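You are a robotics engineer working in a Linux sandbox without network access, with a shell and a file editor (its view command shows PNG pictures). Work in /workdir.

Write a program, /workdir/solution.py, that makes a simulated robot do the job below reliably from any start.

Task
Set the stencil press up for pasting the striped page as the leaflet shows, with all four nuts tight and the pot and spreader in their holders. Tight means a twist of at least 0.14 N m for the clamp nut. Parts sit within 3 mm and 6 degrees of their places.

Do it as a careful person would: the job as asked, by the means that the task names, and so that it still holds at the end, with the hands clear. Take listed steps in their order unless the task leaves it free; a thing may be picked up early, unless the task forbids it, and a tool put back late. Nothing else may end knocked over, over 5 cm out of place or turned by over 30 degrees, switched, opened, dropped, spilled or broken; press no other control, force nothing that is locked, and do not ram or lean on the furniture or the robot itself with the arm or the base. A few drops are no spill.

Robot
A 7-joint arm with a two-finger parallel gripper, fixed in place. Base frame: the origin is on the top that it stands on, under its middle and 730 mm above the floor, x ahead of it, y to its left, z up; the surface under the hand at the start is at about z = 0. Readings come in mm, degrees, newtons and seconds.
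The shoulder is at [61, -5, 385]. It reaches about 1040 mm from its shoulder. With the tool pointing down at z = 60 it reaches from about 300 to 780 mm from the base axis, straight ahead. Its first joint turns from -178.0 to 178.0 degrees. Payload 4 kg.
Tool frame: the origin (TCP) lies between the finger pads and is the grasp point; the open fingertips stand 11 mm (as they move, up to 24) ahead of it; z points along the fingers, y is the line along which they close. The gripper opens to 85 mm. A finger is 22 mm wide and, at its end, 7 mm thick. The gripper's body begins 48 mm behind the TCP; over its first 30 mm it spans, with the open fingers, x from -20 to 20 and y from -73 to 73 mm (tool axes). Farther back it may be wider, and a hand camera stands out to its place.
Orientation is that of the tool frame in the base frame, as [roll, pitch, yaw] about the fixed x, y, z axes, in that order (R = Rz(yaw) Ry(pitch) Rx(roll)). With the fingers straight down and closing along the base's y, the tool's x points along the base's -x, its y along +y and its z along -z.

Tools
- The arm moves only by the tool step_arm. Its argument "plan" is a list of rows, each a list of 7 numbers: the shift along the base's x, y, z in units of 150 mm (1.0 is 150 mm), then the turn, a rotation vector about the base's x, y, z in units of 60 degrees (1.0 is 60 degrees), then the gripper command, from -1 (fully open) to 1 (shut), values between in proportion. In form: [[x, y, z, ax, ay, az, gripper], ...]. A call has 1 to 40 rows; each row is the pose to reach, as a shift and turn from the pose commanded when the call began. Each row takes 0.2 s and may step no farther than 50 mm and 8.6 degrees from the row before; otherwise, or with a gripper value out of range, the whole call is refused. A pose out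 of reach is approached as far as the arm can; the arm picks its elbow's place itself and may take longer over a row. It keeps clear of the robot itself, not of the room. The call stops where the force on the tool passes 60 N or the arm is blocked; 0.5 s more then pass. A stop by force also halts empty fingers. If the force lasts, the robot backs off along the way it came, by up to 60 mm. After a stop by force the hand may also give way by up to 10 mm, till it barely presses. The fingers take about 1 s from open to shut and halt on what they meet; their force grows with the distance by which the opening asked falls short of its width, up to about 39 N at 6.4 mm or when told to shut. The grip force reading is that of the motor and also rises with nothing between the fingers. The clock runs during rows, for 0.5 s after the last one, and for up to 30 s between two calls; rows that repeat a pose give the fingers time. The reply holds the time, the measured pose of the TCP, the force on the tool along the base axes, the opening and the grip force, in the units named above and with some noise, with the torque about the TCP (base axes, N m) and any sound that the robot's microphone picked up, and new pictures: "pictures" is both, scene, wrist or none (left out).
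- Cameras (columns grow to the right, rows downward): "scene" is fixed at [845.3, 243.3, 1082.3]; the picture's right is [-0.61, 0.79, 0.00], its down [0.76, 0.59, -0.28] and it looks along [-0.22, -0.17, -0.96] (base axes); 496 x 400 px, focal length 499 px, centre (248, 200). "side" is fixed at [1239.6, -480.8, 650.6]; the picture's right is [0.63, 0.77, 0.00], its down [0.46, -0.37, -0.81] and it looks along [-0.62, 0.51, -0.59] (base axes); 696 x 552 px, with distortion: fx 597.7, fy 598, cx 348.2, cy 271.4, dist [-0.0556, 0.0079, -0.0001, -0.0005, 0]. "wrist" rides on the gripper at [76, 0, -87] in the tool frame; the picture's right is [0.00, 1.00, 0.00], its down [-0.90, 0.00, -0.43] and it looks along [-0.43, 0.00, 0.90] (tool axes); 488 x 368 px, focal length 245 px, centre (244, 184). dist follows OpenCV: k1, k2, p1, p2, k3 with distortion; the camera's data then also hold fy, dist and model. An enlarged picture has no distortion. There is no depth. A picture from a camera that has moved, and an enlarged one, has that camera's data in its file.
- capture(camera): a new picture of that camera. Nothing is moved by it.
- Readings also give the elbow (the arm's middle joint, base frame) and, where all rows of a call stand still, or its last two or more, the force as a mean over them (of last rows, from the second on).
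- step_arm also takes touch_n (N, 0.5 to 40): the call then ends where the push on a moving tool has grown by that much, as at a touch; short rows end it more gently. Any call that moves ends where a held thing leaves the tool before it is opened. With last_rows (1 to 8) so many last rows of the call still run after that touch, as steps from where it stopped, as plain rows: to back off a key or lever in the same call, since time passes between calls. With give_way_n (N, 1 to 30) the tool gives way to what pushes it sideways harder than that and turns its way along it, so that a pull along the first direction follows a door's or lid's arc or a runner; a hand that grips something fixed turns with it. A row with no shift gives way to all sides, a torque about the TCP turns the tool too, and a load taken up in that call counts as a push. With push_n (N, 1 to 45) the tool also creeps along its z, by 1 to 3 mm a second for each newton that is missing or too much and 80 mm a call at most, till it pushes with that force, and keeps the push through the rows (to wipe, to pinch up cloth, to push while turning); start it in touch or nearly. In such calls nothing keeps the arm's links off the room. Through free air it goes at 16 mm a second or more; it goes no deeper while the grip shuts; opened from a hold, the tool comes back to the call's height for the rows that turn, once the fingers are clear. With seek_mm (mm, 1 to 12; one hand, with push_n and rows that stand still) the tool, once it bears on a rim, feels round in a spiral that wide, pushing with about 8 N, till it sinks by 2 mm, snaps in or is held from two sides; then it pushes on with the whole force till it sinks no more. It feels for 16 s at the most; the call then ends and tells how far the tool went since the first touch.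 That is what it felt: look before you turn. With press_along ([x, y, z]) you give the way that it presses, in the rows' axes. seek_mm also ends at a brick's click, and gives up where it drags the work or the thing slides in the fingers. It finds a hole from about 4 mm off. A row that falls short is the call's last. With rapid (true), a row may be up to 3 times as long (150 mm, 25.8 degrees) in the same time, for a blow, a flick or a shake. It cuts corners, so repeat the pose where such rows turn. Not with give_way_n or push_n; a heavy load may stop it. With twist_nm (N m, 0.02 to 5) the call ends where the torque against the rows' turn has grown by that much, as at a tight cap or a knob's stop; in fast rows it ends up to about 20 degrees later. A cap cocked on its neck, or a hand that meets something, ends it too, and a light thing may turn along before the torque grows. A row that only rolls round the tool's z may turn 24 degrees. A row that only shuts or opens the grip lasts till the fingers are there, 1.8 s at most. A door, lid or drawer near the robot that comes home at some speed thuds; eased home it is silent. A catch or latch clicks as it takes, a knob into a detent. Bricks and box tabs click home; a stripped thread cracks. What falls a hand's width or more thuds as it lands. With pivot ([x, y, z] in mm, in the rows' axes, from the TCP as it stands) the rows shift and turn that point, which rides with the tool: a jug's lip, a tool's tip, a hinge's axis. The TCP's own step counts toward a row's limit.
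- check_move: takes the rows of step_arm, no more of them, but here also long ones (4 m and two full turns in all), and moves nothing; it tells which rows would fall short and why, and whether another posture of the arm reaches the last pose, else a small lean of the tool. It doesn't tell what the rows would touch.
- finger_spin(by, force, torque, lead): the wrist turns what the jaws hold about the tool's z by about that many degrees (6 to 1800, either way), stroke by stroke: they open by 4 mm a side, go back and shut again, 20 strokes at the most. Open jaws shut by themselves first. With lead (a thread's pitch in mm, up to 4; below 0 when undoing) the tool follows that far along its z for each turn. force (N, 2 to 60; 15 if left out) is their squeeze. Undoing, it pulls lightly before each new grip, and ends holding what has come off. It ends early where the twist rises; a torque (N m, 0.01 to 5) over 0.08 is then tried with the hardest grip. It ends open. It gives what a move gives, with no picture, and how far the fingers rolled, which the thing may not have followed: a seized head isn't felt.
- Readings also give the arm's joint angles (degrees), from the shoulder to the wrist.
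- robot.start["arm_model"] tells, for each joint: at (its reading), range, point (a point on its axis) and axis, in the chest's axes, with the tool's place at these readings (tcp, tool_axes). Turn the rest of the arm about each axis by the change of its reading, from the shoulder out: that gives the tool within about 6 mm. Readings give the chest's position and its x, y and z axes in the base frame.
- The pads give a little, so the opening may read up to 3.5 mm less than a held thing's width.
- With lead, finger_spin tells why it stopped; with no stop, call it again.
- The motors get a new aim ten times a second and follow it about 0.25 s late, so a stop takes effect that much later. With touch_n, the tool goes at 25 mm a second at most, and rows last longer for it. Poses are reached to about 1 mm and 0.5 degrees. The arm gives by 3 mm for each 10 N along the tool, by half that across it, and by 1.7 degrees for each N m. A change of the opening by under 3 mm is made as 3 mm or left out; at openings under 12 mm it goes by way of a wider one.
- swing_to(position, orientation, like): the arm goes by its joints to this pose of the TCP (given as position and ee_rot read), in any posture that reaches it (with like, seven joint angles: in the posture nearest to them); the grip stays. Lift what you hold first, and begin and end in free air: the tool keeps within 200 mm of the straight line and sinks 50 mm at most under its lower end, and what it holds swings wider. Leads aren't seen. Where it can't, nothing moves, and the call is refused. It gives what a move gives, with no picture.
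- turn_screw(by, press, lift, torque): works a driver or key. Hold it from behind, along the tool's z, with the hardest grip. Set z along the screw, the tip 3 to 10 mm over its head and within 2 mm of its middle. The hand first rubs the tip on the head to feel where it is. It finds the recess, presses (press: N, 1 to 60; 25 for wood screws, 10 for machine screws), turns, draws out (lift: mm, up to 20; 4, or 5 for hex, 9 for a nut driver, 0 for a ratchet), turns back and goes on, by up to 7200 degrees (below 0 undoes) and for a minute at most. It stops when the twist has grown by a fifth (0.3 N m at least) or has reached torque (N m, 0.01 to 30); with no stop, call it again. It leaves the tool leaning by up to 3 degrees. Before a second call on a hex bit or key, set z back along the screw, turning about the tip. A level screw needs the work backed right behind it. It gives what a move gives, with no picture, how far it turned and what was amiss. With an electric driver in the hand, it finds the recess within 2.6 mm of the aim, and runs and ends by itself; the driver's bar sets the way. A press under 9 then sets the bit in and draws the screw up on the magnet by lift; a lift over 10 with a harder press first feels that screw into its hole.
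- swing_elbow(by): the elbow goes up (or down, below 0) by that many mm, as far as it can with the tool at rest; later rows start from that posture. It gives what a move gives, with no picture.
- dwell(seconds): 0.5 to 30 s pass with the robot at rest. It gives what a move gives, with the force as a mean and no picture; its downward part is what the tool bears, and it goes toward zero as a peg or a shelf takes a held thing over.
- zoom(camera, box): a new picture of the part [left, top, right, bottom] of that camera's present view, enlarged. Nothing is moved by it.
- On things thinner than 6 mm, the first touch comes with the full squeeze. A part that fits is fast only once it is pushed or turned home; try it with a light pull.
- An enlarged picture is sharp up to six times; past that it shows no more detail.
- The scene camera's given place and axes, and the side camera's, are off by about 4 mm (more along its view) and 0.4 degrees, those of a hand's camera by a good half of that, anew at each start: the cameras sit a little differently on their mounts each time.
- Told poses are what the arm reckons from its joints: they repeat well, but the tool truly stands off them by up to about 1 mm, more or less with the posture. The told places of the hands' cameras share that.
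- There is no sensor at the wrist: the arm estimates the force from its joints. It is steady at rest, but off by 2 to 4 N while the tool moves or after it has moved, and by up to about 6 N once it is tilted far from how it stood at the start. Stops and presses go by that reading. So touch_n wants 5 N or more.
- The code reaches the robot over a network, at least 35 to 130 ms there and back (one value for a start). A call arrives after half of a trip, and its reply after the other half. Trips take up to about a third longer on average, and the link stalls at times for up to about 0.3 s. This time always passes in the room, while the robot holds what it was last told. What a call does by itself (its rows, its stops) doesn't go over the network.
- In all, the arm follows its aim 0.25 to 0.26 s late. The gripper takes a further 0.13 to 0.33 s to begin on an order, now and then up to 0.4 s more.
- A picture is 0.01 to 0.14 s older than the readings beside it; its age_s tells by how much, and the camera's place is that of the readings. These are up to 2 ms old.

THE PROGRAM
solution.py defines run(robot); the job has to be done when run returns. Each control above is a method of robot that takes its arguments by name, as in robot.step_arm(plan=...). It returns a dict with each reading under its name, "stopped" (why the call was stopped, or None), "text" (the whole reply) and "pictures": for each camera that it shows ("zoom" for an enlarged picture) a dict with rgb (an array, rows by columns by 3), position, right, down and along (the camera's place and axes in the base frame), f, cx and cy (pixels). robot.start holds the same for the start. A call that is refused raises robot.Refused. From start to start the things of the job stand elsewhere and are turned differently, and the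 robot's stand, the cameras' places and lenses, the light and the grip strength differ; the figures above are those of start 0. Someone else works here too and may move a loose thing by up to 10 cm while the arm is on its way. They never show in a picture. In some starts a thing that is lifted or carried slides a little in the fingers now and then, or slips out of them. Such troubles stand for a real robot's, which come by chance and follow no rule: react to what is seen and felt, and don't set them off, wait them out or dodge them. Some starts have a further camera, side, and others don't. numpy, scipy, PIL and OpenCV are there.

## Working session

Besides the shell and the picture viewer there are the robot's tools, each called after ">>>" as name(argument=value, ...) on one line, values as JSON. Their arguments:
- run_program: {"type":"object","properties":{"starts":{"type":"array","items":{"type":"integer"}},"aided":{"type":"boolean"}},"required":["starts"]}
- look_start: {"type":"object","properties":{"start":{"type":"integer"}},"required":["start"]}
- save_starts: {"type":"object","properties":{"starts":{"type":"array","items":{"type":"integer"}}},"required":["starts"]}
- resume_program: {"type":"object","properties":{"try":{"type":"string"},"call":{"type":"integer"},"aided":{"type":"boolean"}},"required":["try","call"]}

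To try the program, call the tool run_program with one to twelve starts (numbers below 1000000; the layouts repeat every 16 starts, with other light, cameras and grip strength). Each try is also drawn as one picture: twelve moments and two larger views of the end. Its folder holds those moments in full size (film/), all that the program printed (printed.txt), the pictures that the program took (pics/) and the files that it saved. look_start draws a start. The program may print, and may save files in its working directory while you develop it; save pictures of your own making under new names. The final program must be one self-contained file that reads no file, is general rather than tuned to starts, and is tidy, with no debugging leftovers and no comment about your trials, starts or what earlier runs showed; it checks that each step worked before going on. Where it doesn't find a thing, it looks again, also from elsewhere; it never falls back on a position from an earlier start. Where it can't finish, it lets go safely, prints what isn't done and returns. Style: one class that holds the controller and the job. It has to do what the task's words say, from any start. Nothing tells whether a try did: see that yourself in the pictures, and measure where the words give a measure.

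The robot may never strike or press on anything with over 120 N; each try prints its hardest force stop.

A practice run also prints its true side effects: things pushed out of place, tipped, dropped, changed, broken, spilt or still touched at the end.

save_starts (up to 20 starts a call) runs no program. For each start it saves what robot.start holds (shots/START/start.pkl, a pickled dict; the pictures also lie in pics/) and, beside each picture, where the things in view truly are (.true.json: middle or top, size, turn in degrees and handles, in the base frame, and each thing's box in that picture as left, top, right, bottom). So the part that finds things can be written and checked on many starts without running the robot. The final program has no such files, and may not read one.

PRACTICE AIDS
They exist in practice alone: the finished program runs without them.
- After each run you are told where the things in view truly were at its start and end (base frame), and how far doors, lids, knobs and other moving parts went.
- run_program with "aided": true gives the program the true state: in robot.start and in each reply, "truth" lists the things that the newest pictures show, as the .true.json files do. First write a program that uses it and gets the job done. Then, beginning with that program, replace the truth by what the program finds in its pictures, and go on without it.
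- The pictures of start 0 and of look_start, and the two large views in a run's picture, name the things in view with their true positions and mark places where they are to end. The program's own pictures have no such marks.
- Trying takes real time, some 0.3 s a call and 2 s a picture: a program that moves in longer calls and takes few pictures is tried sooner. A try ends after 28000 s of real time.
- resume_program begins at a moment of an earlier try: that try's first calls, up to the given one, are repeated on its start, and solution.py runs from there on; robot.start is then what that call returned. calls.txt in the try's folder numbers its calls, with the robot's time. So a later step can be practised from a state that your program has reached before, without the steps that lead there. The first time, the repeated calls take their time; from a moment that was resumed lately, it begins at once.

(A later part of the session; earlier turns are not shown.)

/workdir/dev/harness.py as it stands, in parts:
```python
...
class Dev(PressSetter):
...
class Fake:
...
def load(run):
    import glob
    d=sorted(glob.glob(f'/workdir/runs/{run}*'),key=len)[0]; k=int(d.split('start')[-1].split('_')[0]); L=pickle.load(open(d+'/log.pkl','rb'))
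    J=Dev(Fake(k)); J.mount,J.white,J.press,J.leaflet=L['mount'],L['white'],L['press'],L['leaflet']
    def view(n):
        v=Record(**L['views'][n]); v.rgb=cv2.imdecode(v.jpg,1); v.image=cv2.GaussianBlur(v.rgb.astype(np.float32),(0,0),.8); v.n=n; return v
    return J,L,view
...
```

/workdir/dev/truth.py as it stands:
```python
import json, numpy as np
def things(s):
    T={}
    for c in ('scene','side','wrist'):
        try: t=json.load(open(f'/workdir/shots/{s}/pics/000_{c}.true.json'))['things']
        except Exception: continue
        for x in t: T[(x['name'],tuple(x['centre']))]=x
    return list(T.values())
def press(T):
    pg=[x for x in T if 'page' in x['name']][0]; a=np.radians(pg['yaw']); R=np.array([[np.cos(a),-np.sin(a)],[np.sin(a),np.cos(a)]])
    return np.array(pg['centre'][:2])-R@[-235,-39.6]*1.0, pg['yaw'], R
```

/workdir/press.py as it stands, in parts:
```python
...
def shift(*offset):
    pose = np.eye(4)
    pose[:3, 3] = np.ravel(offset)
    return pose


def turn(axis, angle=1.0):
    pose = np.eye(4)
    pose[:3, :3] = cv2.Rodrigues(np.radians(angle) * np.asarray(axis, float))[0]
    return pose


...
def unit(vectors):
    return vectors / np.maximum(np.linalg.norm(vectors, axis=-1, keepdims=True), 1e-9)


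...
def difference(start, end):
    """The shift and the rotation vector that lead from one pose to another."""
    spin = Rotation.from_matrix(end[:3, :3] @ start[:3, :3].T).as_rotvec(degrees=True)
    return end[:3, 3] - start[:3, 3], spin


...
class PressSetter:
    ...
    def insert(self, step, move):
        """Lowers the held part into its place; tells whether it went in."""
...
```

```bash
cd /workdir && cat src/60_job* ; cat dev/harness.py dev/sim.py dev/brief.sh dev/ed.py
```

```text
    # ------------------------------------------------------------ picking and placing

    def raised(self, tool, opening, part=None):
        """The pose above a tool pose in which fingers and load are clear of the loose parts."""
        points = hand_skin(round(opening))[0]
        if part is not None:
            points = np.vstack([points, carry(part.in_hand, SHAPES[part.kind].skin)])
        return moved(tool, max(SAFE_HEIGHT - carry(tool, points)[:, 2].min(), 24) * Z)

    def rise(self):
        """Lifts the hand straight up into free air."""
        return self.glide(self.raised(self.commanded, self.opening, self.held), 14)

    def withdraw(self):
        """Draws the open fingers off a part, and lifts the hand."""
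        backed = self.commanded @ shift(0, 0, -BACK)
        self.follow(self.between(self.commanded, backed, 5)
                    + self.between(backed, self.raised(backed, self.opening), 14))

    def nudge(self, target, within):
        """Takes out most of what the arm stands off a position; its joints stick a little."""
        for _ in range(3):
            offset = target[:3, 3] - self.tool[:3, 3]
            if np.linalg.norm(offset[:2]) < within and abs(offset[2]) < 1:
                break
            self.glide(moved(self.commanded, 0.7 * offset))
            self.commanded = target.copy()

    def approach(self, part, step):
        """Brings the open hand over a part, planning anew on a closer look; gives the move."""
        for attempt in range(4):
            move = self.plan(part, step)
            if move is None:
                self.go_and_see(part.pose[:3, 3], 200 + SHAPES[part.kind].radius)
                if not self.measure(part):
                    self.look_anew(part)
                return None
            self.dev_move(part, move)  # DEV
            self.grip_command = 1 - 2 * move.opening / 85
            before = self.tool
            if not self.travel(self.raised(move.start @ shift(0, 0, -BACK), move.opening)):
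                self.shunned.append(move.start)
                return None
            if attempt > 0 and np.abs(difference(before, self.tool)).max() < 17:
                return move
            if not self.measure(part):
                self.shunned.append(move.start)
                self.look_anew(part)
                return None
            if attempt > 0 and distance(move.source, part.pose) < 2.5:
                return move
        return None

    def pick(self, part, move):
        """Takes a part as planned and lifts it; tells whether the hand holds it."""
        if self.glide(move.start @ shift(0, 0, -BACK), 5, touch_n=9) or not self.measure(part, 4):
            return self.missed(part, move)
        target = part.pose @ inverse(move.source) @ move.start
        offset, spin = difference(move.start, target)
        if np.linalg.norm(offset) > 4 or np.linalg.norm(spin) > 7:
            self.rise()
            return False
        target = moved(move.start, offset, spin if part.kind not in ROUND else (0, 0, 0))
        self.nudge(target @ shift(0, 0, -BACK), 1.0)
        if self.glide(target, 2.5, touch_n=8):
            if self.tool[2, 3] > target[2, 3] + 3:
                return self.missed(part, move)
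            self.glide(moved(self.commanded, 1.2 * Z))
        self.set_opening(0)
        self.dev_say("gripped")  # DEV
        if not -5 < self.opening - move.width < 2.5:
            self.set_opening(move.opening)
            return self.missed(part, move)
        self.held = part
        part.in_hand = move.in_hand.copy()
        part.in_hand[[0, 2], 3] += (inverse(self.tool) @ target)[[0, 2], 3]
        part.width = self.opening
        self.glide(moved(self.commanded, 6 * Z), 3)
        self.rise()
        return self.holding()

    def missed(self, part, move):
        """Backs away from a grip that failed, and looks at how things now lie."""
        self.shunned.append(move.start)
        self.withdraw()
        self.look_anew(part)
        return False

    def holding(self):
        """Whether the part is still between the fingers; looks for it if it is not."""
        if self.held is not None and self.opening < self.held.width - 3:
            part, self.held = self.held, None
            print(f"The {part.kind} slipped out of the fingers.")
            part.pose = self.tool @ part.in_hand
            self.rise()
            self.look_anew(part)
        return self.held is not None

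    def views_of(self, kind, pose, place):
        """Pictures of a part, and of the press round its place."""
        skin = carry(pose, SHAPES[kind].skin * 1.1)
        around = carry(place, 70 * np.vstack([np.eye(3)[:2], -np.eye(3)[:2]]))
        views = [self.look(np.vstack([skin, around]))]
        if SHAPES[kind].radius < 20:
            views.append(self.look(np.vstack([skin, carry(place, SHAPES[kind].skin)])))
        return views

    def press_here(self, views):
        """The pose of the press as the arm reckons it in its present posture. If the press has
        been shifted, it is taken to be there from now on, with all that is set up on it."""
        spread = (1.3, 1.3, 0.3, 0.1, 0.1, 0.3)
        pose, score = self.fit("press", self.press, views, 3, spread)
        self.dev_seen("press", pose, score, views[0])  # DEV
        if score > 0.4:
            return pose
        views = [self.look()]
        pose, score = self.fit("press", self.press, views, 3, spread)
        self.dev_seen("press", pose, score, views[0])  # DEV
        if score > 0.4:
            return pose
        pose, score = self.fit("press", self.press, views, 22, (15, 15, 0.3, 0.1, 0.1, 3))
        self.dev_seen("press", pose, score, views[0])  # DEV
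        if score > LEAST_SCORE:
            print("  PRESS MOVED")  # DEV
            for part in (step.part for step in self.steps if step.part is not None):
                part.pose = pose @ inverse(self.press) @ part.pose
            self.press = pose
        return self.press

    def measure_held(self, views):
        """Measures how the part sits in the fingers; tells whether it was made out."""
        part, tool = self.held, views[0].tool
        expected = tool @ part.in_hand
        roll = 6 if part.kind == "spreader" else 0.6
        pose, score = self.fit(part.kind, expected, views, 3, (0.5, 0.3, 0.5, roll, 1.5, roll),
                               tool, part)
        offset, spin = difference(expected, pose)
        strayed = np.linalg.norm(offset) > 1.5 or np.linalg.norm(spin) > 3
        if strayed or score < 0.65:
            bar = score + (-0.05 if strayed else 0.1)
            pad = shift(0, 0, fingertip(part.width) - 4)
            for slide, swing in ((0, 0), (6, 0), (0, 15), (0, -15), (0, 32), (0, -32)):
                guess = moved(tool @ pad @ turn(Y, swing) @ inverse(pad) @ part.in_hand, -slide * Z)
                found = self.fit(part.kind, guess, views, 8, (1.5, 0.3, 3, roll, 6, roll), tool, part)
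                if found[1] > bar:
                    pose, score = found
                    bar = score
                if bar > 0.75 and found[1] > 0.75:
                    break
        self.dev_seen(part.kind, pose, score, views[-1], True)  # DEV
        if score > 0.4:
            part.in_hand = inverse(tool) @ pose
        return score > 0.4

    @staticmethod
    def nearest(kind, place, pose):
        """Of the poses in which a part is at a place, the one that is least turned from a pose."""
        ways = [place @ way for way in SYMMETRIES[kind]]
        best = max(ways, key=lambda way: np.trace(way[:3, :3].T @ pose[:3, :3]))
        if kind in ROUND:
            best[:3, :3] = aimed(pose, 2, best[:3, 2])[:3, :3]
        return best

    def line_up(self, place, height, on_press):
        """Holds the part that far above a place in the press frame; gives the tool's pose for
        the place itself."""
        part = self.held
        views = self.views_of(part.kind, self.tool @ part.in_hand, self.press @ place)
        place = (self.press_here(views) if on_press else self.press) @ place
        if not self.measure_held(views):
            return None
        end = self.nearest(part.kind, place, self.tool @ part.in_hand) @ inverse(part.in_hand)
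        if angle_between(end[:3, 2], self.tool[:3, 2]) > 25 or not np.isfinite(self.strain(end)):
            return None
        self.commanded = self.tool.copy()
        above = moved(end, height * Z)
        level = moved(above, max(self.tool[2, 3] - above[2, 3], 0) * Z)
        if not self.follow(self.between(self.tool, level, 5) + self.between(level, above, 5),
                           touch_n=9):
            self.nudge(above, 0.5 if height < 12 else 0.8)
        return end

    def let_go(self, opening):
        part, self.held = self.held, None
        part.pose = self.tool @ part.in_hand
        self.set_opening(opening)
        self.withdraw()

    def put_down(self, tool, rest, opening, drop=0.0):
        """Sets the held part down on the table; the tool's pose for that is roughly known."""
        part = self.held
        arrived = self.travel(self.raised(tool, part.width, part))
        if not self.holding():
            return
        if not arrived:
            raise RuntimeError(f"there is no way to put the {part.kind} down")
        end = self.line_up(inverse(self.press) @ rest, 6 + drop, False)
        self.glide(moved(tool if end is None else end, -1.5 * Z), 1.5, touch_n=6)
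        self.dev_say("put down")  # DEV
        if self.holding():
            self.let_go(opening)
            part.pose[2, 3] = rest[2, 3]
            if not self.measure(part):
                self.look_anew(part)

    def insert(self, step, move):
        """Lowers the held part into its place; tells whether it went in."""
        part, short = self.held, max(2.2, move.drop + 1)
        if not self.travel(self.raised(moved(move.end, (step.entry - 8) * Z), move.width, part)):
            return False
        for attempt in range(3):
            for height in (step.entry + 4, step.entry + 1.5)[attempt > 0:]:
                end = self.line_up(step.place, height, True) if self.holding() else None
                if end is None:
                    return False
            self.dev_say("lined up", end)  # DEV
            self.glide(moved(end, -2 * Z), 1.2, touch_n=7)
            self.dev_say("lowered", end)  # DEV
            if part.kind in ("pin", "nut", "spreader") and self.tool[2, 3] - end[2, 3] > short:
                self.follow([self.commanded] * 2, push_n=8, seek_mm=3, press_along=[0, 0, -1])
                print(self.reading["text"][:700])  # DEV
                self.commanded = self.tool.copy()
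                self.dev_say("sought", end)  # DEV
            if self.tool[2, 3] - end[2, 3] < short:
                return self.holding()
            self.glide(moved(self.commanded, (end[2, 3] + step.entry + 3 - self.tool[2, 3]) * Z), 4)
        return False

    def fetch(self, part, step):
        """Takes a part one move nearer to its place."""
        move = self.approach(part, step)
        if move is None or not self.pick(part, move):
            part.failures += 1
        elif move.staging:
            self.put_down(move.end, move.target, move.opening, move.drop)
        elif self.insert(step, move):
            self.let_go(move.opening)
        elif self.holding():
            self.shunned.append(move.end)
            self.rise()
            self.put_down(move.start, move.source, move.opening)

    # ------------------------------------------------------------ the job

    def gauge(self, step, part, lowest=0.0):
        """How far above its place a part stands; None unless it is seen upright and in line."""
        for slant in (None, (0, -1, 1), (1, -0.3, 1), (-1, -0.3, 1)):
            place = self.press @ step.place
            if slant and not self.go_and_see(place[:3, 3], 170 + SHAPES[part.kind].radius,
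                                             self.press[:3, :3] @ unit(np.array(slant))):
                continue
            height = np.clip(part.pose[2, 3] - place[2, 3], lowest, 0)
            views = self.views_of(part.kind, moved(place, height * Z), place)
            place = self.press_here(views) @ step.place
            guess = self.nearest(part.kind, moved(place, height * Z), part.pose)
            spread = (step.play / 3, step.play / 3, 2, 1, 1, 6 if part.kind == "spreader" else 3)
            pose, score = self.fit(part.kind, guess, views, 4, spread, without=part)
            self.dev_seen(part.kind, pose, score, views[-1])  # DEV
            offset, spin = difference(self.nearest(part.kind, place, pose), pose)
            print("gauge", offset, spin, score)  # DEV
            if (score > LEAST_SCORE and np.linalg.norm(offset[:2]) < step.play + 0.7
                    and lowest - 1.6 < offset[2] < 1.6 and np.linalg.norm(spin) < 5.5):
                part.pose = self.press @ step.place @ inverse(place) @ pose
                return offset[2]
        return None

    def lower_over(self, step, height, ways):
        """Lowers the open, upright hand till the TCP is so far above a place; gives that pose."""
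        choices = step.place @ shift(0, 0, height) @ np.array(ways) @ FLIP
        tools = self.press @ choices
        turning = 3 - (tools[:, :3, :3] * self.tool[:3, :3]).sum((1, 2))
        best = (self.strain(tools) + turning).argmin()
        self.grip_command = 1 - 2 * 34 / 85
        if not self.travel(moved(tools[best], 24 * Z)):
            return None
        tool = self.press_here([self.look()]) @ choices[best]
        self.nudge(moved(tool, 14 * Z), 0.5)
        if self.glide(tool, 3, touch_n=8):
            self.withdraw()
            return None
        return tool

    def square_blade(self, step):
        """The spreader's round handle rolls in the fingers; a pinch on its blade turns it back."""
        if self.lower_over(step, 72, spins(2)) is not None:
            self.set_opening(0)
            self.dev_say("pinched")  # DEV
            self.set_opening(34)
            self.withdraw()

    def twist(self, angle, torque):
        """Turns the nut between the fingers; tells whether the twist rose to the torque."""
        self.note(self.robot.finger_spin(by=angle, force=15, torque=torque, lead=1))
        self.commanded = self.tool.copy()
        self.dev_say(f"spun {self.reading['fingers rolled']} {torque}")  # DEV
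        return "rose to the torque" in (self.reading["stopped"] or "")

    def spin_down(self, step, part, height):
        """Turns a nut down its stud; tells whether it then withstands a second hard twist. A weak
        grip slides round the nut before the first of the twists is reached."""
        tool, sunk = self.lower_over(step, height + 22, spins(24)), 0.0
        if tool is None:
            return False
        turns = max(height + THREAD, 0) + 1.3
        while sunk < turns - 0.1:
            self.nudge(moved(self.commanded, tool[:3, 3] - sunk * Z - self.commanded[:3, 3]), 0.4)
            self.twist(min(360 * (turns - sunk), 1800), TWISTS[0])
            sunk += max(self.reading["fingers rolled"], 20) / 360
            if self.reading["stopped"]:
                break
        tight = any(self.twist(45, torque) for torque in TWISTS)
        part.pose = moved(part.pose, -min(sunk, max(height + THREAD, 0)) * Z)
        self.set_opening(36)
        self.withdraw()
        return tight

    def fasten(self, step, part):
        """Whether a part that seems to be at its place is truly home; a nut is tightened first."""
        if part.kind == "spreader":
            self.square_blade(step)
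        height = self.gauge(step, part, -THREAD * (part.kind == "nut"))
        if height is None or part.kind != "nut":
            return height is not None
        for _ in range(4):
            tight = self.spin_down(step, part, height)
            self.gauge(step, part, -THREAD)
            height = part.pose[2, 3] - (self.press @ step.place)[2, 3]
            if tight and height < 1.3 - THREAD:
                return True
        # A nut that is on its thread cannot be lifted off for a new attempt.
        step.loose = height < -1.3
        return step.loose

    def do(self, step):
        """Works at one step of the leaflet till its part is seen to be home."""
        self.shunned, searches = [], 0
        for _ in range(16):
            place = self.press @ step.place
            if not self.loose(step.kind):
                searches += 1
                if searches > 2:
                    raise RuntimeError(f"no {step.kind} was found")
                # A part that has dropped into its place is not picked out by the survey.
                self.parts.append(Record(kind=step.kind, pose=place, failures=0))
            part = min(self.loose(step.kind), key=lambda one: (
                distance(one.pose, place) > 9, one.failures, distance(one.pose, self.tool)))
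            if distance(part.pose, place) < 9:
                if self.fasten(step, part):
                    step.part = part
                    return
                if not self.measure(part):
                    self.look_anew(part)
                    continue
            self.fetch(part, step)
        raise RuntimeError(f"the {step.kind} could not be placed")

    def stand_clear(self):
        """Sets down whatever the hand holds, and takes the hand well away from the work."""
        if self.held is not None:
            self.glide(moved(self.commanded, -self.tool[2, 3] * Z), 3, touch_n=6)
            self.let_go(self.held.width + 14)
        self.glide(moved(self.commanded, 50 * Z))
        self.set_opening(85)
        if self.press is not None:
            self.go_and_see(carry(self.press, (0, 0, PRESS_TOP)), 380)

    def run(self):
        try:
            self.find_press()
            self.find_leaflet()
            self.survey()
            for step in self.steps:
                self.do(step)
        except (RuntimeError, self.robot.Refused) as trouble:
            print(f"Stopped, because {trouble}.")
        left = [f"tightening a {step.kind}" if step.loose else f"placing the {step.kind}"
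                for step in self.steps if step.part is None or step.loose]
        print(f"Not done: {', '.join(left)}." if left else "The press is set up.")
        self.stand_clear()


def run(robot):
    PressSetter(robot).run()
import sys; sys.path.insert(0,'/workdir'); sys.path.insert(0,'/workdir/dev')
import pickle, traceback, time, os, numpy as np, cv2
import press as P
from press import *
del run
np.set_printoptions(precision=2,suppress=True,linewidth=170)
def overlay(J,v,items,up=1.5,without=None):
    im=cv2.resize(np.clip(v.rgb,0,255).astype(np.uint8),None,fx=up,fy=up,interpolation=cv2.INTER_CUBIC)
    for kind,pose in items:
        if pose is None: continue
        e=J.visible_edges(kind,pose,v,posed(STAND,np.eye(4)))
        if len(e)<5: continue
        m=J.match_edges(e,pose,v,.5); ok=m.weight*(np.abs(J.misses(m,pose))<1+.25*m.scale)
        for p,o in zip(J.project(v,carry(pose,e[:,:3])),ok):
            cv2.circle(im,tuple(int(x) for x in np.round(((p+.5)*up-.5)*8)),9,(0,255,0) if o>.5 else (0,0,255),-1,cv2.LINE_AA,3)
    return im
def rel(J,Q):
    if Q is None: return 'None'
    L=inverse(J.press)@Q; return f"{L[:3,3]} z{L[:3,2]} yaw {np.degrees(np.arctan2(L[1,0],L[0,0])):.1f}"
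class Dev(PressSetter):
    log=None
    def __init__(s,robot):
        s.log=[]; s.nview=0; s.allviews=[]; super().__init__(robot)
    def view_of(s,pic,on_hand=True):
        v=super().view_of(pic,on_hand); v.rgb=pic['rgb']; v.n=s.nview; s.nview+=1
        s.allviews.append(dict(jpg=cv2.imencode('.jpg',pic['rgb'],[1,96,cv2.IMWRITE_JPEG_SAMPLING_FACTOR,cv2.IMWRITE_JPEG_SAMPLING_FACTOR_444])[1],told=v.told,tool=v.tool,on_hand=v.on_hand,opening=v.opening,focal=v.focal,centre=v.centre,
            parts=[(p.kind,p.pose.copy(),p is s.held) for p in getattr(s,'parts',[])]))
        return v
    def dev_seen(s,kind,pose,score,view,held=False):
        ex=''
        if held and pose is not None:
            o,w=difference(s.held.in_hand,inverse(view.tool)@pose); ex=f' inhand d {o} {w}'
        if kind=='press':
            o,w=difference(np.eye(4),inverse(s.press)@pose); print(f'  [{view.n}] press {score:.2f} d {o} {w}')
        else: print(f'  [{view.n}] {kind} {score:.2f} {rel(s,pose)}{ex}')
        s.log.append((view.n,kind,pose,score,held))
    def dev_move(s,part,m):
        t=lambda T: f"tilt {angle_between(T[:3,2],-Z):.0f} post {s.posture(T).round(0)}"
        print(f'MOVE {part.kind} t={s.reading["clock"]} cost {m.cost:.1f} stage {m.staging} {rel(s,m.target) if m.staging else ""} from {t(m.start)} to {t(m.end)} grip {m.in_hand[:3,3]}')
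    def dev_say(s,tag,end=None):
        r=s.reading; ex='' if end is None else f' off {s.tool[:3,3]-end[:3,3]}'
        print(f'  {tag} t={r["clock"]} F {r["wrist_force"]} T {r["ft_torque"]} op {r["opening"]} gf {r["gripper_force"]} {(r["stopped"] or "")[:40]}{ex}')
    def follow(s,poses,**o):
        st=super().follow(poses,**o)
        if st: print('  STOP',st[:48] if 'force on the tool changed' in st else st,s.reading['wrist_force'],rel(s,s.tool) if s.press is not None else '')
        return st
    def calibrate(s,views):
        r=super().calibrate(views); print('calibrate',r,difference(np.eye(4),s.mount),s.press[:3,3],len(views)); return r
    def note(s,r):
        super().note(r); t=r.get('text','')
        for l in t.split('\n'):
            if any(w in l for w in ('leant','sound','thud','crack','click')) and l not in getattr(s,'_said',[]): print('  !!',l,'t',r['clock'])
    def look_anew(s,near):
        print('  ANEW t',s.reading['clock']); s.anew=getattr(s,'anew',0)+1; super().look_anew(near)
    def unwind(s,target):
        print('  UNWIND',s.reading['joint angles'],'want',np.round(s.joint_angles(s.posture(target))),'off',np.round(np.linalg.norm(difference(s.tool,target),axis=1),1)); super().unwind(target); print('    ->',s.reading['joint angles'],s.reading['stopped'],round(s.tool[2,3]))
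    def travel(s,target):
        r=super().travel(target)
        if not r or max(abs(s.reading['joint angles'][4]),abs(s.reading['joint angles'][6])-65)>95: print('  ARRIVED',r,s.reading['joint angles'],'want',np.round(s.joint_angles(s.posture(target))))
        return r
    def do(s,step):
        print(f'== {step.kind} {step.place[:2,3]} t={s.reading["clock"]}'); s.checkpoint(); super().do(step)
    def checkpoint(s):
        if not hasattr(s.robot,'n'): return
        st={k:v for k,v in s.__dict__.items() if k not in('robot','log','allviews','reading','nview')}
        pickle.dump(st,open(f'state_{s.robot.n}.pkl','wb')); print('  checkpoint call',s.robot.n)
    def dump(s):
        pickle.dump(dict(views=s.allviews,log=s.log,mount=s.mount,white=s.white,press=s.press,leaflet=s.leaflet,parts=[(p.kind,p.pose) for p in s.parts]),open('log.pkl','wb'))
class Count:
    def __init__(s,robot,n=0): s.r=robot; s.n=n; s.start=robot.start; s.Refused=robot.Refused
    def __getattr__(s,k):
        f=getattr(s.r,k)
        def g(**a): s.n+=1; return f(**a)
        return g
def go(robot,fn=None,cls=Dev,resume=None):
    t=time.time(); out=sys.stdout; sys.stdout=open('log.txt','w',buffering=1)
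    if resume:
        import glob
        d=sorted(glob.glob(f'/workdir/runs/{resume[0]}*'),key=len)[0]; F=Fake(int(d.split('start')[-1].split('_')[0])); J=cls(F)
        J.__dict__.update(pickle.load(open(f'{d}/state_{resume[1]}.pkl','rb'))); J.robot=Count(robot,resume[1]); J.robot.start=F.start
        J.note(J.robot.dwell(seconds=.5))
    else: J=cls(Count(robot))
    try: (fn or cls.run)(J)
    except Exception as e: traceback.print_exc(file=sys.stdout); print('EXC',repr(e),file=out)
    J.dump(); sys.stdout=out; L=open('log.txt').read()
    print('END t',J.reading['clock'],{k:L.count(k) for k in ('ANEW','slipped','leant','UNWIND','fell short','MOVED','gripped','sought','Stopped','Not done')},'real',round(time.time()-t),'views',J.nview,'done',sum(s.part is not None for s in J.steps))
def subset(J,kinds):
    J.find_press(); J.find_leaflet(); J.survey()
    for s in J.steps:
        if s.kind in kinds: J.do(s)
def truth(J,word,reply=None):
    r=reply or J.robot.capture(camera='wrist'); t=r.get('truth') or []
    if isinstance(t,dict): t=t.get('things',t)
    return [{k:x[k] for k in ('centre','yaw','tilt','foot_top_z') if k in x} for x in t if word in x['name']]
class Fake:
    Refused=Exception
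    def __init__(s,k): s.start=pickle.load(open(f'/workdir/shots/{k%16}/start.pkl','rb'))
def load(run):
    import glob
    d=sorted(glob.glob(f'/workdir/runs/{run}*'),key=len)[0]; k=int(d.split('start')[-1].split('_')[0]); L=pickle.load(open(d+'/log.pkl','rb'))
    J=Dev(Fake(k)); J.mount,J.white,J.press,J.leaflet=L['mount'],L['white'],L['press'],L['leaflet']
    def view(n):
        v=Record(**L['views'][n]); v.rgb=cv2.imdecode(v.jpg,1); v.image=cv2.GaussianBlur(v.rgb.astype(np.float32),(0,0),.8); v.n=n; return v
    return J,L,view
if __name__=='__main__':
    from show import sheet
    J,L,view=load(sys.argv[1]); idx=[]
    for a in sys.argv[2].split(','):
        idx+=list(range(int(a.split('-')[0]),min(int(a.split('-')[-1])+1,len(L['views']))))
    cols=int(sys.argv[3]) if len(sys.argv)>3 else 4; w=int(sys.argv[4]) if len(sys.argv)>4 else 488
    ims=[];lab=[]
    for n in idx:
        it=[e for e in L['log'] if e[0]==n]
        ims.append(overlay(J,view(n),[] if len(sys.argv)>5 else [(e[1],e[2]) for e in it],max(1,w/488))); lab.append(f'{n} '+' '.join(f'{e[1]} {e[3]:.2f}' for e in it))
    sheet(ims,'/workdir/tmp/v.png',cols,w,lab)
import sys; sys.path.insert(0,'/workdir/dev')
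from harness import *
from truth import things, press as tpress
KIND={'page':'page','stencil':'stencil','pin':'pin','bar':'bar','nut':'nut','pot':'pot','spreader':'spreader'}
def world(k):
    J=Dev(Fake(k)); T=things(k); p,yaw,R=tpress(T); J.press=shift(*p,0)@turn(Z,yaw); 
    lf=[x for x in T if 'leaflet' in x['name']]
    J.leaflet=J.press@shift(0,232,0)
    if lf:
        a=lf[0]['yaw']; J.leaflet=shift(*lf[0]['centre'][:2],0)@turn(Z,a)@shift(0,-58,0)
    for x in T:
        w=x['name'].split()[-1]
        if w in KIND and x['name']!='stencil press':
            c=np.array(x['centre']); Q=shift(*c[:2],0)@turn(Z,x['yaw'])
            if w=='spreader': Q=J.press@shift(240,6,21)@turn(Y,90)@turn(Z,90)
            else:
                Q=Q@RESTS[w][0]; Q[2,3]+=max(x['foot_top_z'][0],0)
            J.parts.append(Record(kind=w,pose=Q,failures=0))
    J.tool=J.pose_of([0,30,90,0,60,0]); return J
def advance(J,kind,nth=0):
    n=0
    for s in J.steps:
        if s.kind==kind:
            if n==nth: return s
            n+=1
        L=J.loose(s.kind)
        if not L: L=[Record(kind=s.kind,failures=0)]; J.parts+=L
        s.part=L[0]; s.part.pose=J.press@s.place
def chain(J,part,step,n=4,verbose=False):
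    out=[]
    for k in range(n):
        m=J.plan(part,step)
        if m is None: return out+['NONE']
        if verbose: J.dev_move(part,m)
        out.append(f"{'S' if m.staging else 'G'}{m.cost:.0f}({angle_between(m.start[:3,2],-Z):.0f}>{angle_between(m.end[:3,2],-Z):.0f},d{m.drop:.1f})")
        if not m.staging: return out
        part.pose=m.target
    return out+['LOOP']
#!/bin/sh
# brief.sh RUN [from] [to]: log without routine lines
grep -v "^    sight\|\] press\|checkpoint\|^gauge\|^position\|^ee_rot\|^wrist_f\|^ft_tor\|^opening\|^gripper_f\|^joint\|^elbow\|^chest\|^clock\|force on the tool changed" /workdir/runs/$1/log.txt | awk '!(/^  \[[0-9]+\] / && $3<0.5 && !/inhand/ && !/pin/)' | sed 's/ F \[[^]]*\] T \[[^]]*\]//; s/stopped in row [0-9]*: the force on the tool */touch /; s/  */ /g' | cut -c1-190 | sed -n "${2:-1},${3:-400}p"
def P(p):
    import glob
    return p if p.startswith('/') else glob.glob(f'/workdir/src/{p}*.py')[0]
def sub(p,a,b,n=1):
    p=P(p); s=open(p).read(); assert a in s,(p,a); open(p,'w').write(s.replace(a,b) if n==0 else s.replace(a,b,n))
def cut(p,a,b,new):
    p=P(p); s=open(p).read(); i=s.index(a); j=s.index(b,i) if b else len(s); open(p,'w').write(s[:i]+new+s[j:])
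```

```bash
cd /workdir && cat solution.py; ls runs; cat runs/022*/printed.txt | head -60; python3 -c "
import pickle
s=pickle.load(open('shots/0/start.pkl','rb'))
for k,v in s['arm_model'].items(): print(k,v)
print([k for k in s])
"
```

```text
import sys; sys.path.insert(0,'/workdir/dev')
from harness import *
def run(robot):
    J=Dev(robot)
    def sw(q5,q6,q7,pitch=25,tag=''):
        post=[0,pitch,90,q6*np.sin(np.radians(q5)),q6*np.cos(np.radians(q5)),q5+q7]
        T=J.pose_of(post); o=Rotation.from_matrix(T[:3,:3]).as_euler('xyz',degrees=True); t=J.reading['clock']
        try:
            J.note(robot.swing_to(position=(T[:3,3]+J.bias).tolist(),orientation=o.tolist(),like=[0,pitch,0,90,q5,q6,q7]))
            print(tag,(q5,q6,q7),'->',J.reading['joint angles'],round(J.reading['clock']-t,1),J.reading['stopped']); return True
        except robot.Refused as e: print(tag,(q5,q6,q7),'REFUSED',e); return False
    sw(0,40,0)
    for a,b in (((-71,-49,-5),(72,36,58)),((-130,-34,6),(13,96,13)),((10,36,43),(19,-61,0)),((-1,40,14),(112,-42,-7)),((-141,-105,170),(13,96,13))):
        print('--')
        for q in ((J.reading['joint angles'][4],0,J.reading['joint angles'][6]),(a[0],0,a[2]),(a[0],a[1]/2,a[2]),a): sw(*q,tag='prep')
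        if sw(*b,tag='direct'): continue
        for q in ((a[0],0,a[2]),(b[0],0,b[2]),(b[0],float(np.clip(b[1],-40,40)),b[2])): sw(*q,tag='staged')
    J.commanded=J.tool.copy()
    r=robot.check_move(plan=[[0,0,-.3,0,0,0,-1],[0,0,-.6,0,0,0,-1],[4,0,-.6,0,0,0,-1]]); print({k:v for k,v in r.items() if k!='pictures'})
002_start0
003_start5
004_start0
005_start0
006_start2
007_start2
008_start2
009_start2
010_start2
011_start4
012_start4
013_start8
014_start4
015_start4
016_start4
017_start6
017_start8
018_start1
018_start10
018_start3
018_start6
019_start8
020_start17
020_start18
020_start19
020_start21
020_start25
020_start26
020_start27
020_start28
021_start19
021_start38
021_start39
021_start45
022_start0
 (0, 40, 0) -> [-1.2, 25.3, -1.3, 89.6, 0.5, 40.2, -0.2] 7.9 None
--
prep (0.5, 0, -0.2) -> [-0.3, 25.2, -0.3, 90.0, 1.4, -0.4, -0.9] 2.9 None
prep (-71, 0, -5) -> [0.5, 25.2, 0.8, 89.7, -37.1, 0.2, -39.2] 4.3 None
prep (-71, -24.5, -5) -> [-0.1, 25.1, 0.1, 90.1, -69.9, -24.3, -6.1] 2.5 None
prep (-71, -49, -5) -> [0.8, 25.1, 1.4, 89.8, -71.4, -48.3, -4.8] 2.0 None
direct (72, 36, 58) -> [-0.1, 25.1, 0.3, 89.7, 71.5, 35.6, 58.8] 8.0 None
--
prep (71.5, 0, 58.8) -> [0.0, 25.2, -0.1, 89.7, 73.5, 0.2, 56.9] 2.6 None
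prep (-130, 0, 6) -> [-0.4, 25.2, -0.5, 90.0, -54.9, -0.3, -68.9] 10.9 None
prep (-130, -17.0, 6) -> [-2.1, 25.2, -3.0, 90.2, -125.3, -17.4, 2.3] 4.5 None
prep (-130, -34, 6) -> [-2.4, 25.1, -3.1, 90.0, -128.2, -34.5, 4.8] 1.6 None
direct (13, 96, 13) -> [-0.2, 25.2, 0.4, 89.7, 12.8, 96.2, 13.4] 8.4 None
--
prep (12.8, 0, 13.4) -> [-0.8, 25.3, -0.9, 89.7, 13.9, 0.1, 12.5] 5.6 None
prep (10, 0, 43) -> [-1.2, 25.2, -1.4, 89.7, 27.5, 0.2, 25.9] 2.3 None
prep (10, 18.0, 43) -> [-1.0, 25.2, -1.3, 89.6, 11.5, 18.3, 41.9] 1.7 None
prep (10, 36, 43) -> [-1.3, 25.2, -1.6, 89.7, 10.9, 36.2, 42.4] 1.7 None
direct (19, -61, 0) -> [-1.3, 25.2, -1.7, 89.7, 19.5, -60.8, 0.6] 5.7 None
--
prep (19.5, 0, 0.6) -> [-0.7, 25.1, -0.7, 89.9, 20.9, -0.1, -0.4] 3.9 None
prep (-1, 0, 14) -> [0.3, 25.1, 0.5, 90.1, 17.0, -0.3, -4.2] 1.8 None
prep (-1, 20.0, 14) -> [-0.3, 25.2, -0.3, 89.6, -0.7, 20.3, 13.8] 1.8 None
prep (-1, 40, 14) -> [-0.2, 25.0, -0.4, 90.0, -0.5, 39.8, 13.4] 1.8 None
direct (112, -42, -7) -> [1.6, 25.0, 2.4, 89.9, 111.3, -42.7, -7.0] 6.6 None
--
prep (111.3, 0, -7.0) -> [0.3, 25.1, 0.7, 89.7, 112.3, -0.7, -8.3] 2.9 None
prep (-141, 0, 170) -> [-0.6, 25.2, -0.7, 89.7, 70.9, 0.2, -41.4] 13.1 None
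prep (-141, -52.5, 170) -> [-0.9, 25.2, -1.3, 89.9, -140.2, -52.8, 169.2] 11.4 None
prep (-141, -105, 170) -> [-0.3, 24.9, -0.2, 90.0, -141.0, -104.8, 170.1] 3.4 None
direct (13, 96, 13) -> [0.6, 25.2, 1.2, 89.8, 12.7, 96.0, 14.0] 11.1 None
{'stopped': None, 'text': 'would fall short: row 3 (row 3: joint 6 at its end (1 is at the shoulder); short by 364.0 mm and 0.0 degrees; no clear posture reaches the last pose from here)', 'would fall short': 'row 3 (row 3: joint 6 at its end (1 is at the shoulder); short by 364.0 mm and 0.0 degrees; no clear posture reaches the last pose from here)'}
at [12.35, 37.94, 45.05, 85.85, -28.0, 67.91, -142.69]
range [[-175.0, 175.0], [-126.0, 126.0], [-175.0, 175.0], [2.0, 145.0], [-175.0, 175.0], [-117.0, 117.0], [-175.0, 175.0]]
point [[60.0, 0.0, -128.3], [61.1, -5.3, 0.0], [188.9, 16.2, 166.0], [317.7, 49.0, 329.1], [473.9, -62.8, 247.9], [552.1, -122.1, 208.1], [552.2, -121.9, 40.6]]
axis [[0.0, 0.0, 1.0], [-0.2139, 0.9769, 0.0], [-0.6006, -0.1315, -0.7887], [0.3941, 0.8096, -0.4351], [-0.7373, 0.5611, 0.3762], [0.6056, 0.7958, 0.0], [0.0001, 0.0, 1.0]]
slides [False, False, False, False, False, False, False]
tcp [552.2, -121.9, -101.4]
tool_axes [[-1.0, -0.0008, 0.0001], [-0.0008, 1.0, 0.0], [-0.0001, 0.0, -1.0]]
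['stopped', 'text', 'clock', 'position', 'ee_rot', 'wrist_force', 'ft_torque', 'opening', 'gripper_force', 'joint angles', 'elbow', 'chest position', 'chest axes', 'pictures', 'arm_model']
```

View /workdir/start0/pics/000_side.png

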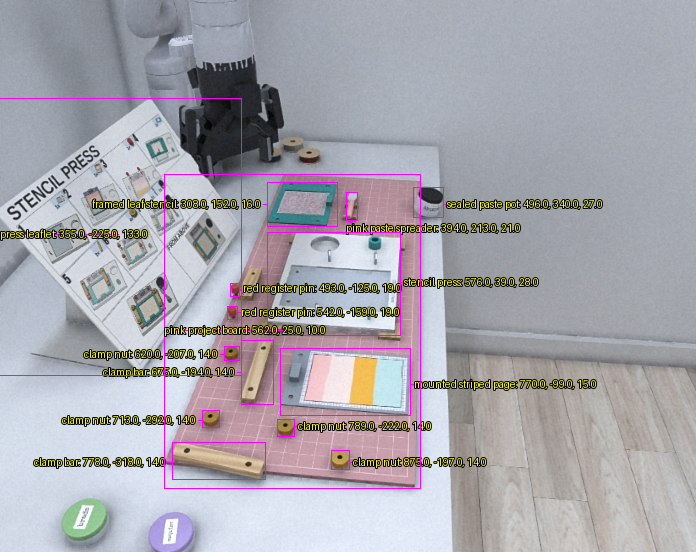

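```bash
cd /workdir && ls runs/021_start38 | head -20; head -c 1500 runs/021_start38/calls.txt; grep -h -A12 "^clock" runs/021_start38/log.txt | head -40; python3 - <<'E'
import pickle,numpy as np
np.set_printoptions(precision=2,suppress=True,linewidth=170)
for k in range(0,16):
    s=pickle.load(open(f'shots/{k}/start.pkl','rb')); m=s['arm_model']
    print(k,np.array(m['at']),np.array(m['tcp'])+s['chest position']-np.array(s['position']),s['chest position'],s['chest axes'][0], np.array(m['point'][0]))
E
```

```text
calls.txt
film
film.png
log.pkl
log.txt
pics
printed.txt
solution.py
state_155.pkl
state_173.pkl
state_191.pkl
state_209.pkl
state_249.pkl
state_294.pkl
state_337.pkl
state_384.pkl
state_404.pkl
state_49.pkl
state_68.pkl
state_89.pkl
1 4.6 s step_arm
2 4.7 s capture
3 8.0 s step_arm
4 9.6 s swing_elbow
5 9.6 s capture
6 13.0 s step_arm
7 14.9 s swing_elbow
8 15.0 s capture
9 17.5 s step_arm
10 18.9 s swing_elbow
11 18.9 s capture
12 21.5 s step_arm
13 21.6 s capture
14 25.1 s step_arm
15 25.2 s capture
16 25.9 s zoom
17 26.2 s zoom
18 27.3 s zoom
19 31.8 s step_arm
20 31.8 s capture
21 32.2 s zoom
22 32.4 s zoom
23 32.6 s zoom
24 33.3 s zoom
25 34.0 s zoom
26 34.2 s zoom
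27 34.3 s zoom
28 35.0 s zoom
29 35.1 s zoom
30 35.8 s zoom
31 36.1 s zoom
32 36.2 s zoom
33 38.5 s step_arm
34 38.5 s capture
35 38.6 s zoom
36 39.4 s zoom
37 42.7 s step_arm
38 42.8 s capture
39 42.9 s zoom
40 43.7 s zoom
41 44.5 s zoom
42 45.2 s zoom
43 45.9 s zoom
44 46.7 s zoom
45 49.7 s step_arm
46 49.7 s capture
47 49.9 s zoom
48 50.6 s zoom
49 51.2 s zoom
50 54.6 s step_arm
51 54.7 s zoom
52 55.9 s step_arm
53 57.9 s step_arm
54 57.9 s zoom
55 59.9 s step_arm
56 61.3 s step_arm
57 62.3 s step_arm
58 63.6 s step_arm
59 65.6 s step_arm
60 65.7 s zoom
61 68.1 s step_arm
62 68.9 s step_arm
63 68.9 s zoom
64 69.9 s step_arm
65 71.7 s step_arm
66 73.3 s step_arm
67 74.8 s step_arm
68 74.9 s zoom
69 77.7 s step_arm
70 77.8 s zoom
71 79.7 s step_arm
72 81.7 s step_arm
73 81.8 s zoom
74 83.8 s step_arm
75 85.1 s step_arm
76 86.1 s step_arm
77 87.6 s step_arm
78 89.1 s step_arm
79 89.2 s zoom
80 89.3 s zoom
81 91.7 s step_arm
82 91.8 s zoom
83 91.8 s zoom
84 92.8 s step_arm
85 95.6 s step_arm
86 97.2 s step_arm
87 98.9 s step_arm
88 99.0 s clock: 1365.7
position: [447.5, 116.8, 77.9]
ee_rot: [-179.7, 42.3, 44.7]
wrist_force: [1.1, 3.1, 3.8]
mean force: [-0.46, 0.37, 6.89]
ft_torque: [-0.09, 0.07, 0.07]
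opening: 12.2
gripper_force: 24.5
joint angles: [7.5, 75.6, -40.5, 69.9, -136.7, -94.1, 169.8]
elbow: [463.9, 45.9, 493.0]
joints allow a turn about the tool's z of: [360.0, -10.0]
the tool went since the first touch: [-1.6, -2.7, -14.2]
chest position: [0.1, -0.2, 384.9]
--
clock: 1378.7
position: [448.4, 117.2, 76.1]
ee_rot: [-179.1, 43.7, 45.1]
wrist_force: [1.8, 2.0, -0.5]
mean force: [-0.52, 1.36, 7.07]
ft_torque: [-0.19, 0.35, 0.0]
opening: 12.2
gripper_force: 25.0
joint angles: [7.9, 77.0, -40.9, 67.7, -136.4, -96.3, 170.4]
elbow: [466.0, 49.0, 483.1]
joints allow a turn about the tool's z of: [360.0, -10.0]
the tool went since the first touch: [-2.0, -2.6, -15.9]
chest position: [0.1, -0.2, 384.9]
--
clock: 1390.0
position: [447.4, 117.1, 77.1]
ee_rot: [-180.0, 42.9, 44.6]
wrist_force: [3.2, 1.2, -2.0]
mean force: [-0.49, 0.81, 6.62]
ft_torque: [-0.23, 0.54, -0.11]
opening: 12.2
gripper_force: 24.9
joint angles: [7.5, 76.5, -41.7, 69.2, -135.6, -95.4, 169.1]
elbow: [466.0, 45.9, 487.0]
joints allow a turn about the tool's z of: [360.0, -10.0]
the tool went since the first touch: [-2.6, -2.4, -14.7]
0 [  12.35   37.94   45.05   85.85  -28.     67.91 -142.69] [-0.1 -0.1  0.1] [-0.0, 0.0, 384.8] [1.0, 0.0004, 0.0] [  60.     0.  -128.3]
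1 [ -54.97   18.54    4.62   93.77   -1.55   67.75 -120.07] [-0.2  0.   0. ] [0.0, 0.1, 384.8] [1.0, 0.0004, 0.0] [  60.     0.  -128.3]
2 [-26.8   22.21 -56.49 108.17  21.13  60.74 141.67] [ 0.1 -0.1 -0.2] [0.1, 0.0, 384.7] [1.0, 0.0, 0.0] [  60.     0.  -128.3]
3 [ -1.49  20.64 -39.92  98.55  14.39  65.98 137.33] [-0.1 -0.2 -0.2] [-0.4, -0.0, 384.7] [1.0, 0.0, 0.0] [  60.     0.  -128.3]
4 [  21.52   42.35   46.94   86.98  -32.92   65.12 -147.91] [ 0.2 -0.5  0.2] [0.2, -0.1, 384.8] [1.0, 0.0004, 0.0] [  60.     0.  -128.3]
5 [ -38.95   20.48    6.06  101.24   -2.44   58.4  -134.09] [-0.1  0.1 -0.1] [0.0, 0.1, 384.8] [1.0, 0.0, 0.0] [  60.     0.  -128.3]
6 [ 22.69  38.48 -17.43  77.56  11.82  65.65 138.59] [ 0.  -0.1  0.1] [0.0, 0.0, 384.7] [1.0, 0.0004, 0.0] [  60.     0.  -128.3]
7 [ -69.35   21.27    3.21   94.09   -1.32   64.68 -107.14] [ 0.   0.  -0.1] [0.0, 0.0, 384.8] [1.0, 0.0, 0.0] [  60.     0.  -128.3]
8 [   3.32   32.75   39.64   88.26  -21.98   66.98 -139.52] [ 0.2 -0.2  0. ] [0.1, -0.0, 384.7] [1.0, 0.0004, 0.0] [  60.     0.  -128.3]
9 [ -25.37   27.63   17.08   80.28   -7.96   73.21 -136.75] [-0.2 -0.1  0. ] [0.0, 0.0, 384.8] [1.0, 0.0002, 0.0] [  60.     0.  -128.3]
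10 [-10.38  36.57 -42.74  94.25  27.73  60.23 139.24] [-0.1  0.   0.2] [-0.1, -0.1, 384.8] [1.0, -0.0002, 0.0] [  60.     0.  -128.3]
11 [  20.4    35.26   46.49   95.88  -28.53   61.32 -145.12] [-0.2  0.1  0.1] [-0.0, -0.0, 384.8] [1.0, -0.0002, 0.0] [  60.     0.  -128.3]
12 [ 27.24  29.09 -15.75  80.81   8.02  71.18 136.34] [-0.1 -0.2 -0.1] [0.0, -0.1, 384.7] [1.0, 0.0002, 0.0] [  60.     0.  -128.3]
13 [ 42.17  33.15  -4.3   87.57   2.72  59.41 132.89] [ 0.1 -0.2  0. ] [-0.0, 0.1, 384.6] [1.0, 0.0004, 0.0] [  60.     0.  -128.3]
14 [  -4.83   32.15   33.65   83.3   -18.29   70.08 -139.32] [-0.1 -0.3  0. ] [-0.1, -0.1, 384.6] [1.0, 0.0004, 0.0] [  60.     0.  -128.3]
15 [ -37.83   24.2     5.92  103.53   -3.11   52.48 -134.92] [-0.1 -0.2 -0. ] [-0.0, -0.0, 384.7] [1.0, 0.0004, 0.0] [  60.     0.  -128.3]
```

```bash
cd /workdir && cat > tmp/fk.py <<'E'
import sys; sys.path.insert(0,'/workdir/dev')
from harness import *
S=[pickle.load(open(f'shots/{k}/start.pkl','rb')) for k in range(16)]
def poe(s,q):
    m=s['arm_model']; pose=shift(s['chest position'])
    for p,a,c in zip(np.array(m['point']),m['axis'],np.array(q)-m['at']):
        pose=pose@shift(p)@turn(unit(np.array(a)),c)@shift(-p)
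    T=shift(m['tcp']); T[:3,:3]=np.array(m['tool_axes']).T
    return pose@T
def simple(J,q):
    return (shift(J.shoulder)@turn(Z,q[0])@turn(Y,q[1])@shift(0,0,J.upper_arm)@turn(Z,-q[2])@turn(Y,q[3])@shift(0,0,J.forearm)@turn(Z,-q[4])@turn(Y,q[5])@turn(Z,180-q[6])@shift(0,0,J.hand_length))
J=Dev(Fake(0)); print(J.shoulder,J.upper_arm,J.forearm,J.hand_length,J.bias)
def real(s):
    T=shift(s['position']); T[:3,:3]=Rotation.from_euler('xyz',s['ee_rot'],degrees=True).as_matrix(); return T
ex=[dict(position=[447.5,116.8,77.9],ee_rot=[-179.7,42.3,44.7],**{'joint angles':[7.5,75.6,-40.5,69.9,-136.7,-94.1,169.8]})]
for s in S+ex:
    q=s['joint angles']; print(*difference(real(s),poe(S[0],q)),'|',*difference(real(s),simple(J,q)))
E
python3 tmp/fk.py
```

```text
[ 60.    0.  384.8] 420.8311537897355 314.419417339324 309.50008077543373 [ 0.97  0.22 -0.42]
[ 0.34 -0.22  0.53] [ 0.01 -0.08 -0.05] | [-7.34  0.56  6.04] [ 0.01 -0.07 -0.06]
[-0.68  0.23  0.2 ] [-0.    0.07 -0.02] | [-2.34  0.16  0.5 ] [-0.    0.08 -0.03]
[-0.16  0.23 -0.13] [ 0.02  0.02 -0.  ] | [11.09 -0.32 -4.18] [ 0.02  0.02 -0.01]
[ 0.66 -0.25  0.39] [-0.01 -0.03 -0.1 ] | [ 8.74  1.24 -2.51] [-0.01 -0.03 -0.11]
[-0.28 -0.36 -0.39] [ 0.03  0.11 -0.02] | [-7.9  -0.43  5.85] [ 0.03  0.11 -0.03]
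[ 0.11 -0.17  0.04] [-0.08  0.04  0.03] | [-1.7  -0.47  0.47] [-0.08  0.04  0.03]
[-0.12 -0.09 -0.22] [0.04 0.05 0.01] | [ 3.17  0.42 -2.63] [0.03 0.05 0.  ]
[ 0.39  0.36 -0.33] [0.06 0.   0.07] | [-1.14  0.4  -0.1 ] [0.07 0.01 0.06]
[-0.12  0.14  0.2 ] [ 0.04 -0.   -0.01] | [-7.23  1.3   4.56] [ 0.03  0.   -0.02]
[-0.25 -0.2   0.24] [ 0.   -0.07 -0.05] | [-3.64  0.44  1.95] [ 0.   -0.07 -0.06]
[0.4  0.01 0.15] [ 0.09 -0.03 -0.07] | [ 8.01  0.79 -5.04] [ 0.08 -0.03 -0.07]
[-0.37 -0.09 -0.14] [-0.05  0.08  0.01] | [-8.61 -0.3   5.17] [-0.05  0.08  0.01]
[-0.31 -0.06  0.11] [ 0.04  0.03 -0.01] | [ 3.    0.63 -1.61] [ 0.03  0.03 -0.02]
[-0.35 -0.09  0.46] [ 0.02  0.02 -0.01] | [ 1.28 -0.48 -0.1 ] [ 0.02  0.02 -0.02]
[-0.06 -0.19 -0.13] [0.02 0.07 0.02] | [-6.1   1.07  3.61] [0.02 0.08 0.02]
[0.28 0.08 0.24] [-0.04 -0.    0.03] | [-1.47 -0.29  0.74] [-0.04  0.    0.03]
[-0.13 -0.17 -0.18] [0.09 0.02 0.02] | [ 1.52  2.42 -8.14] [0.09 0.01 0.02]
```

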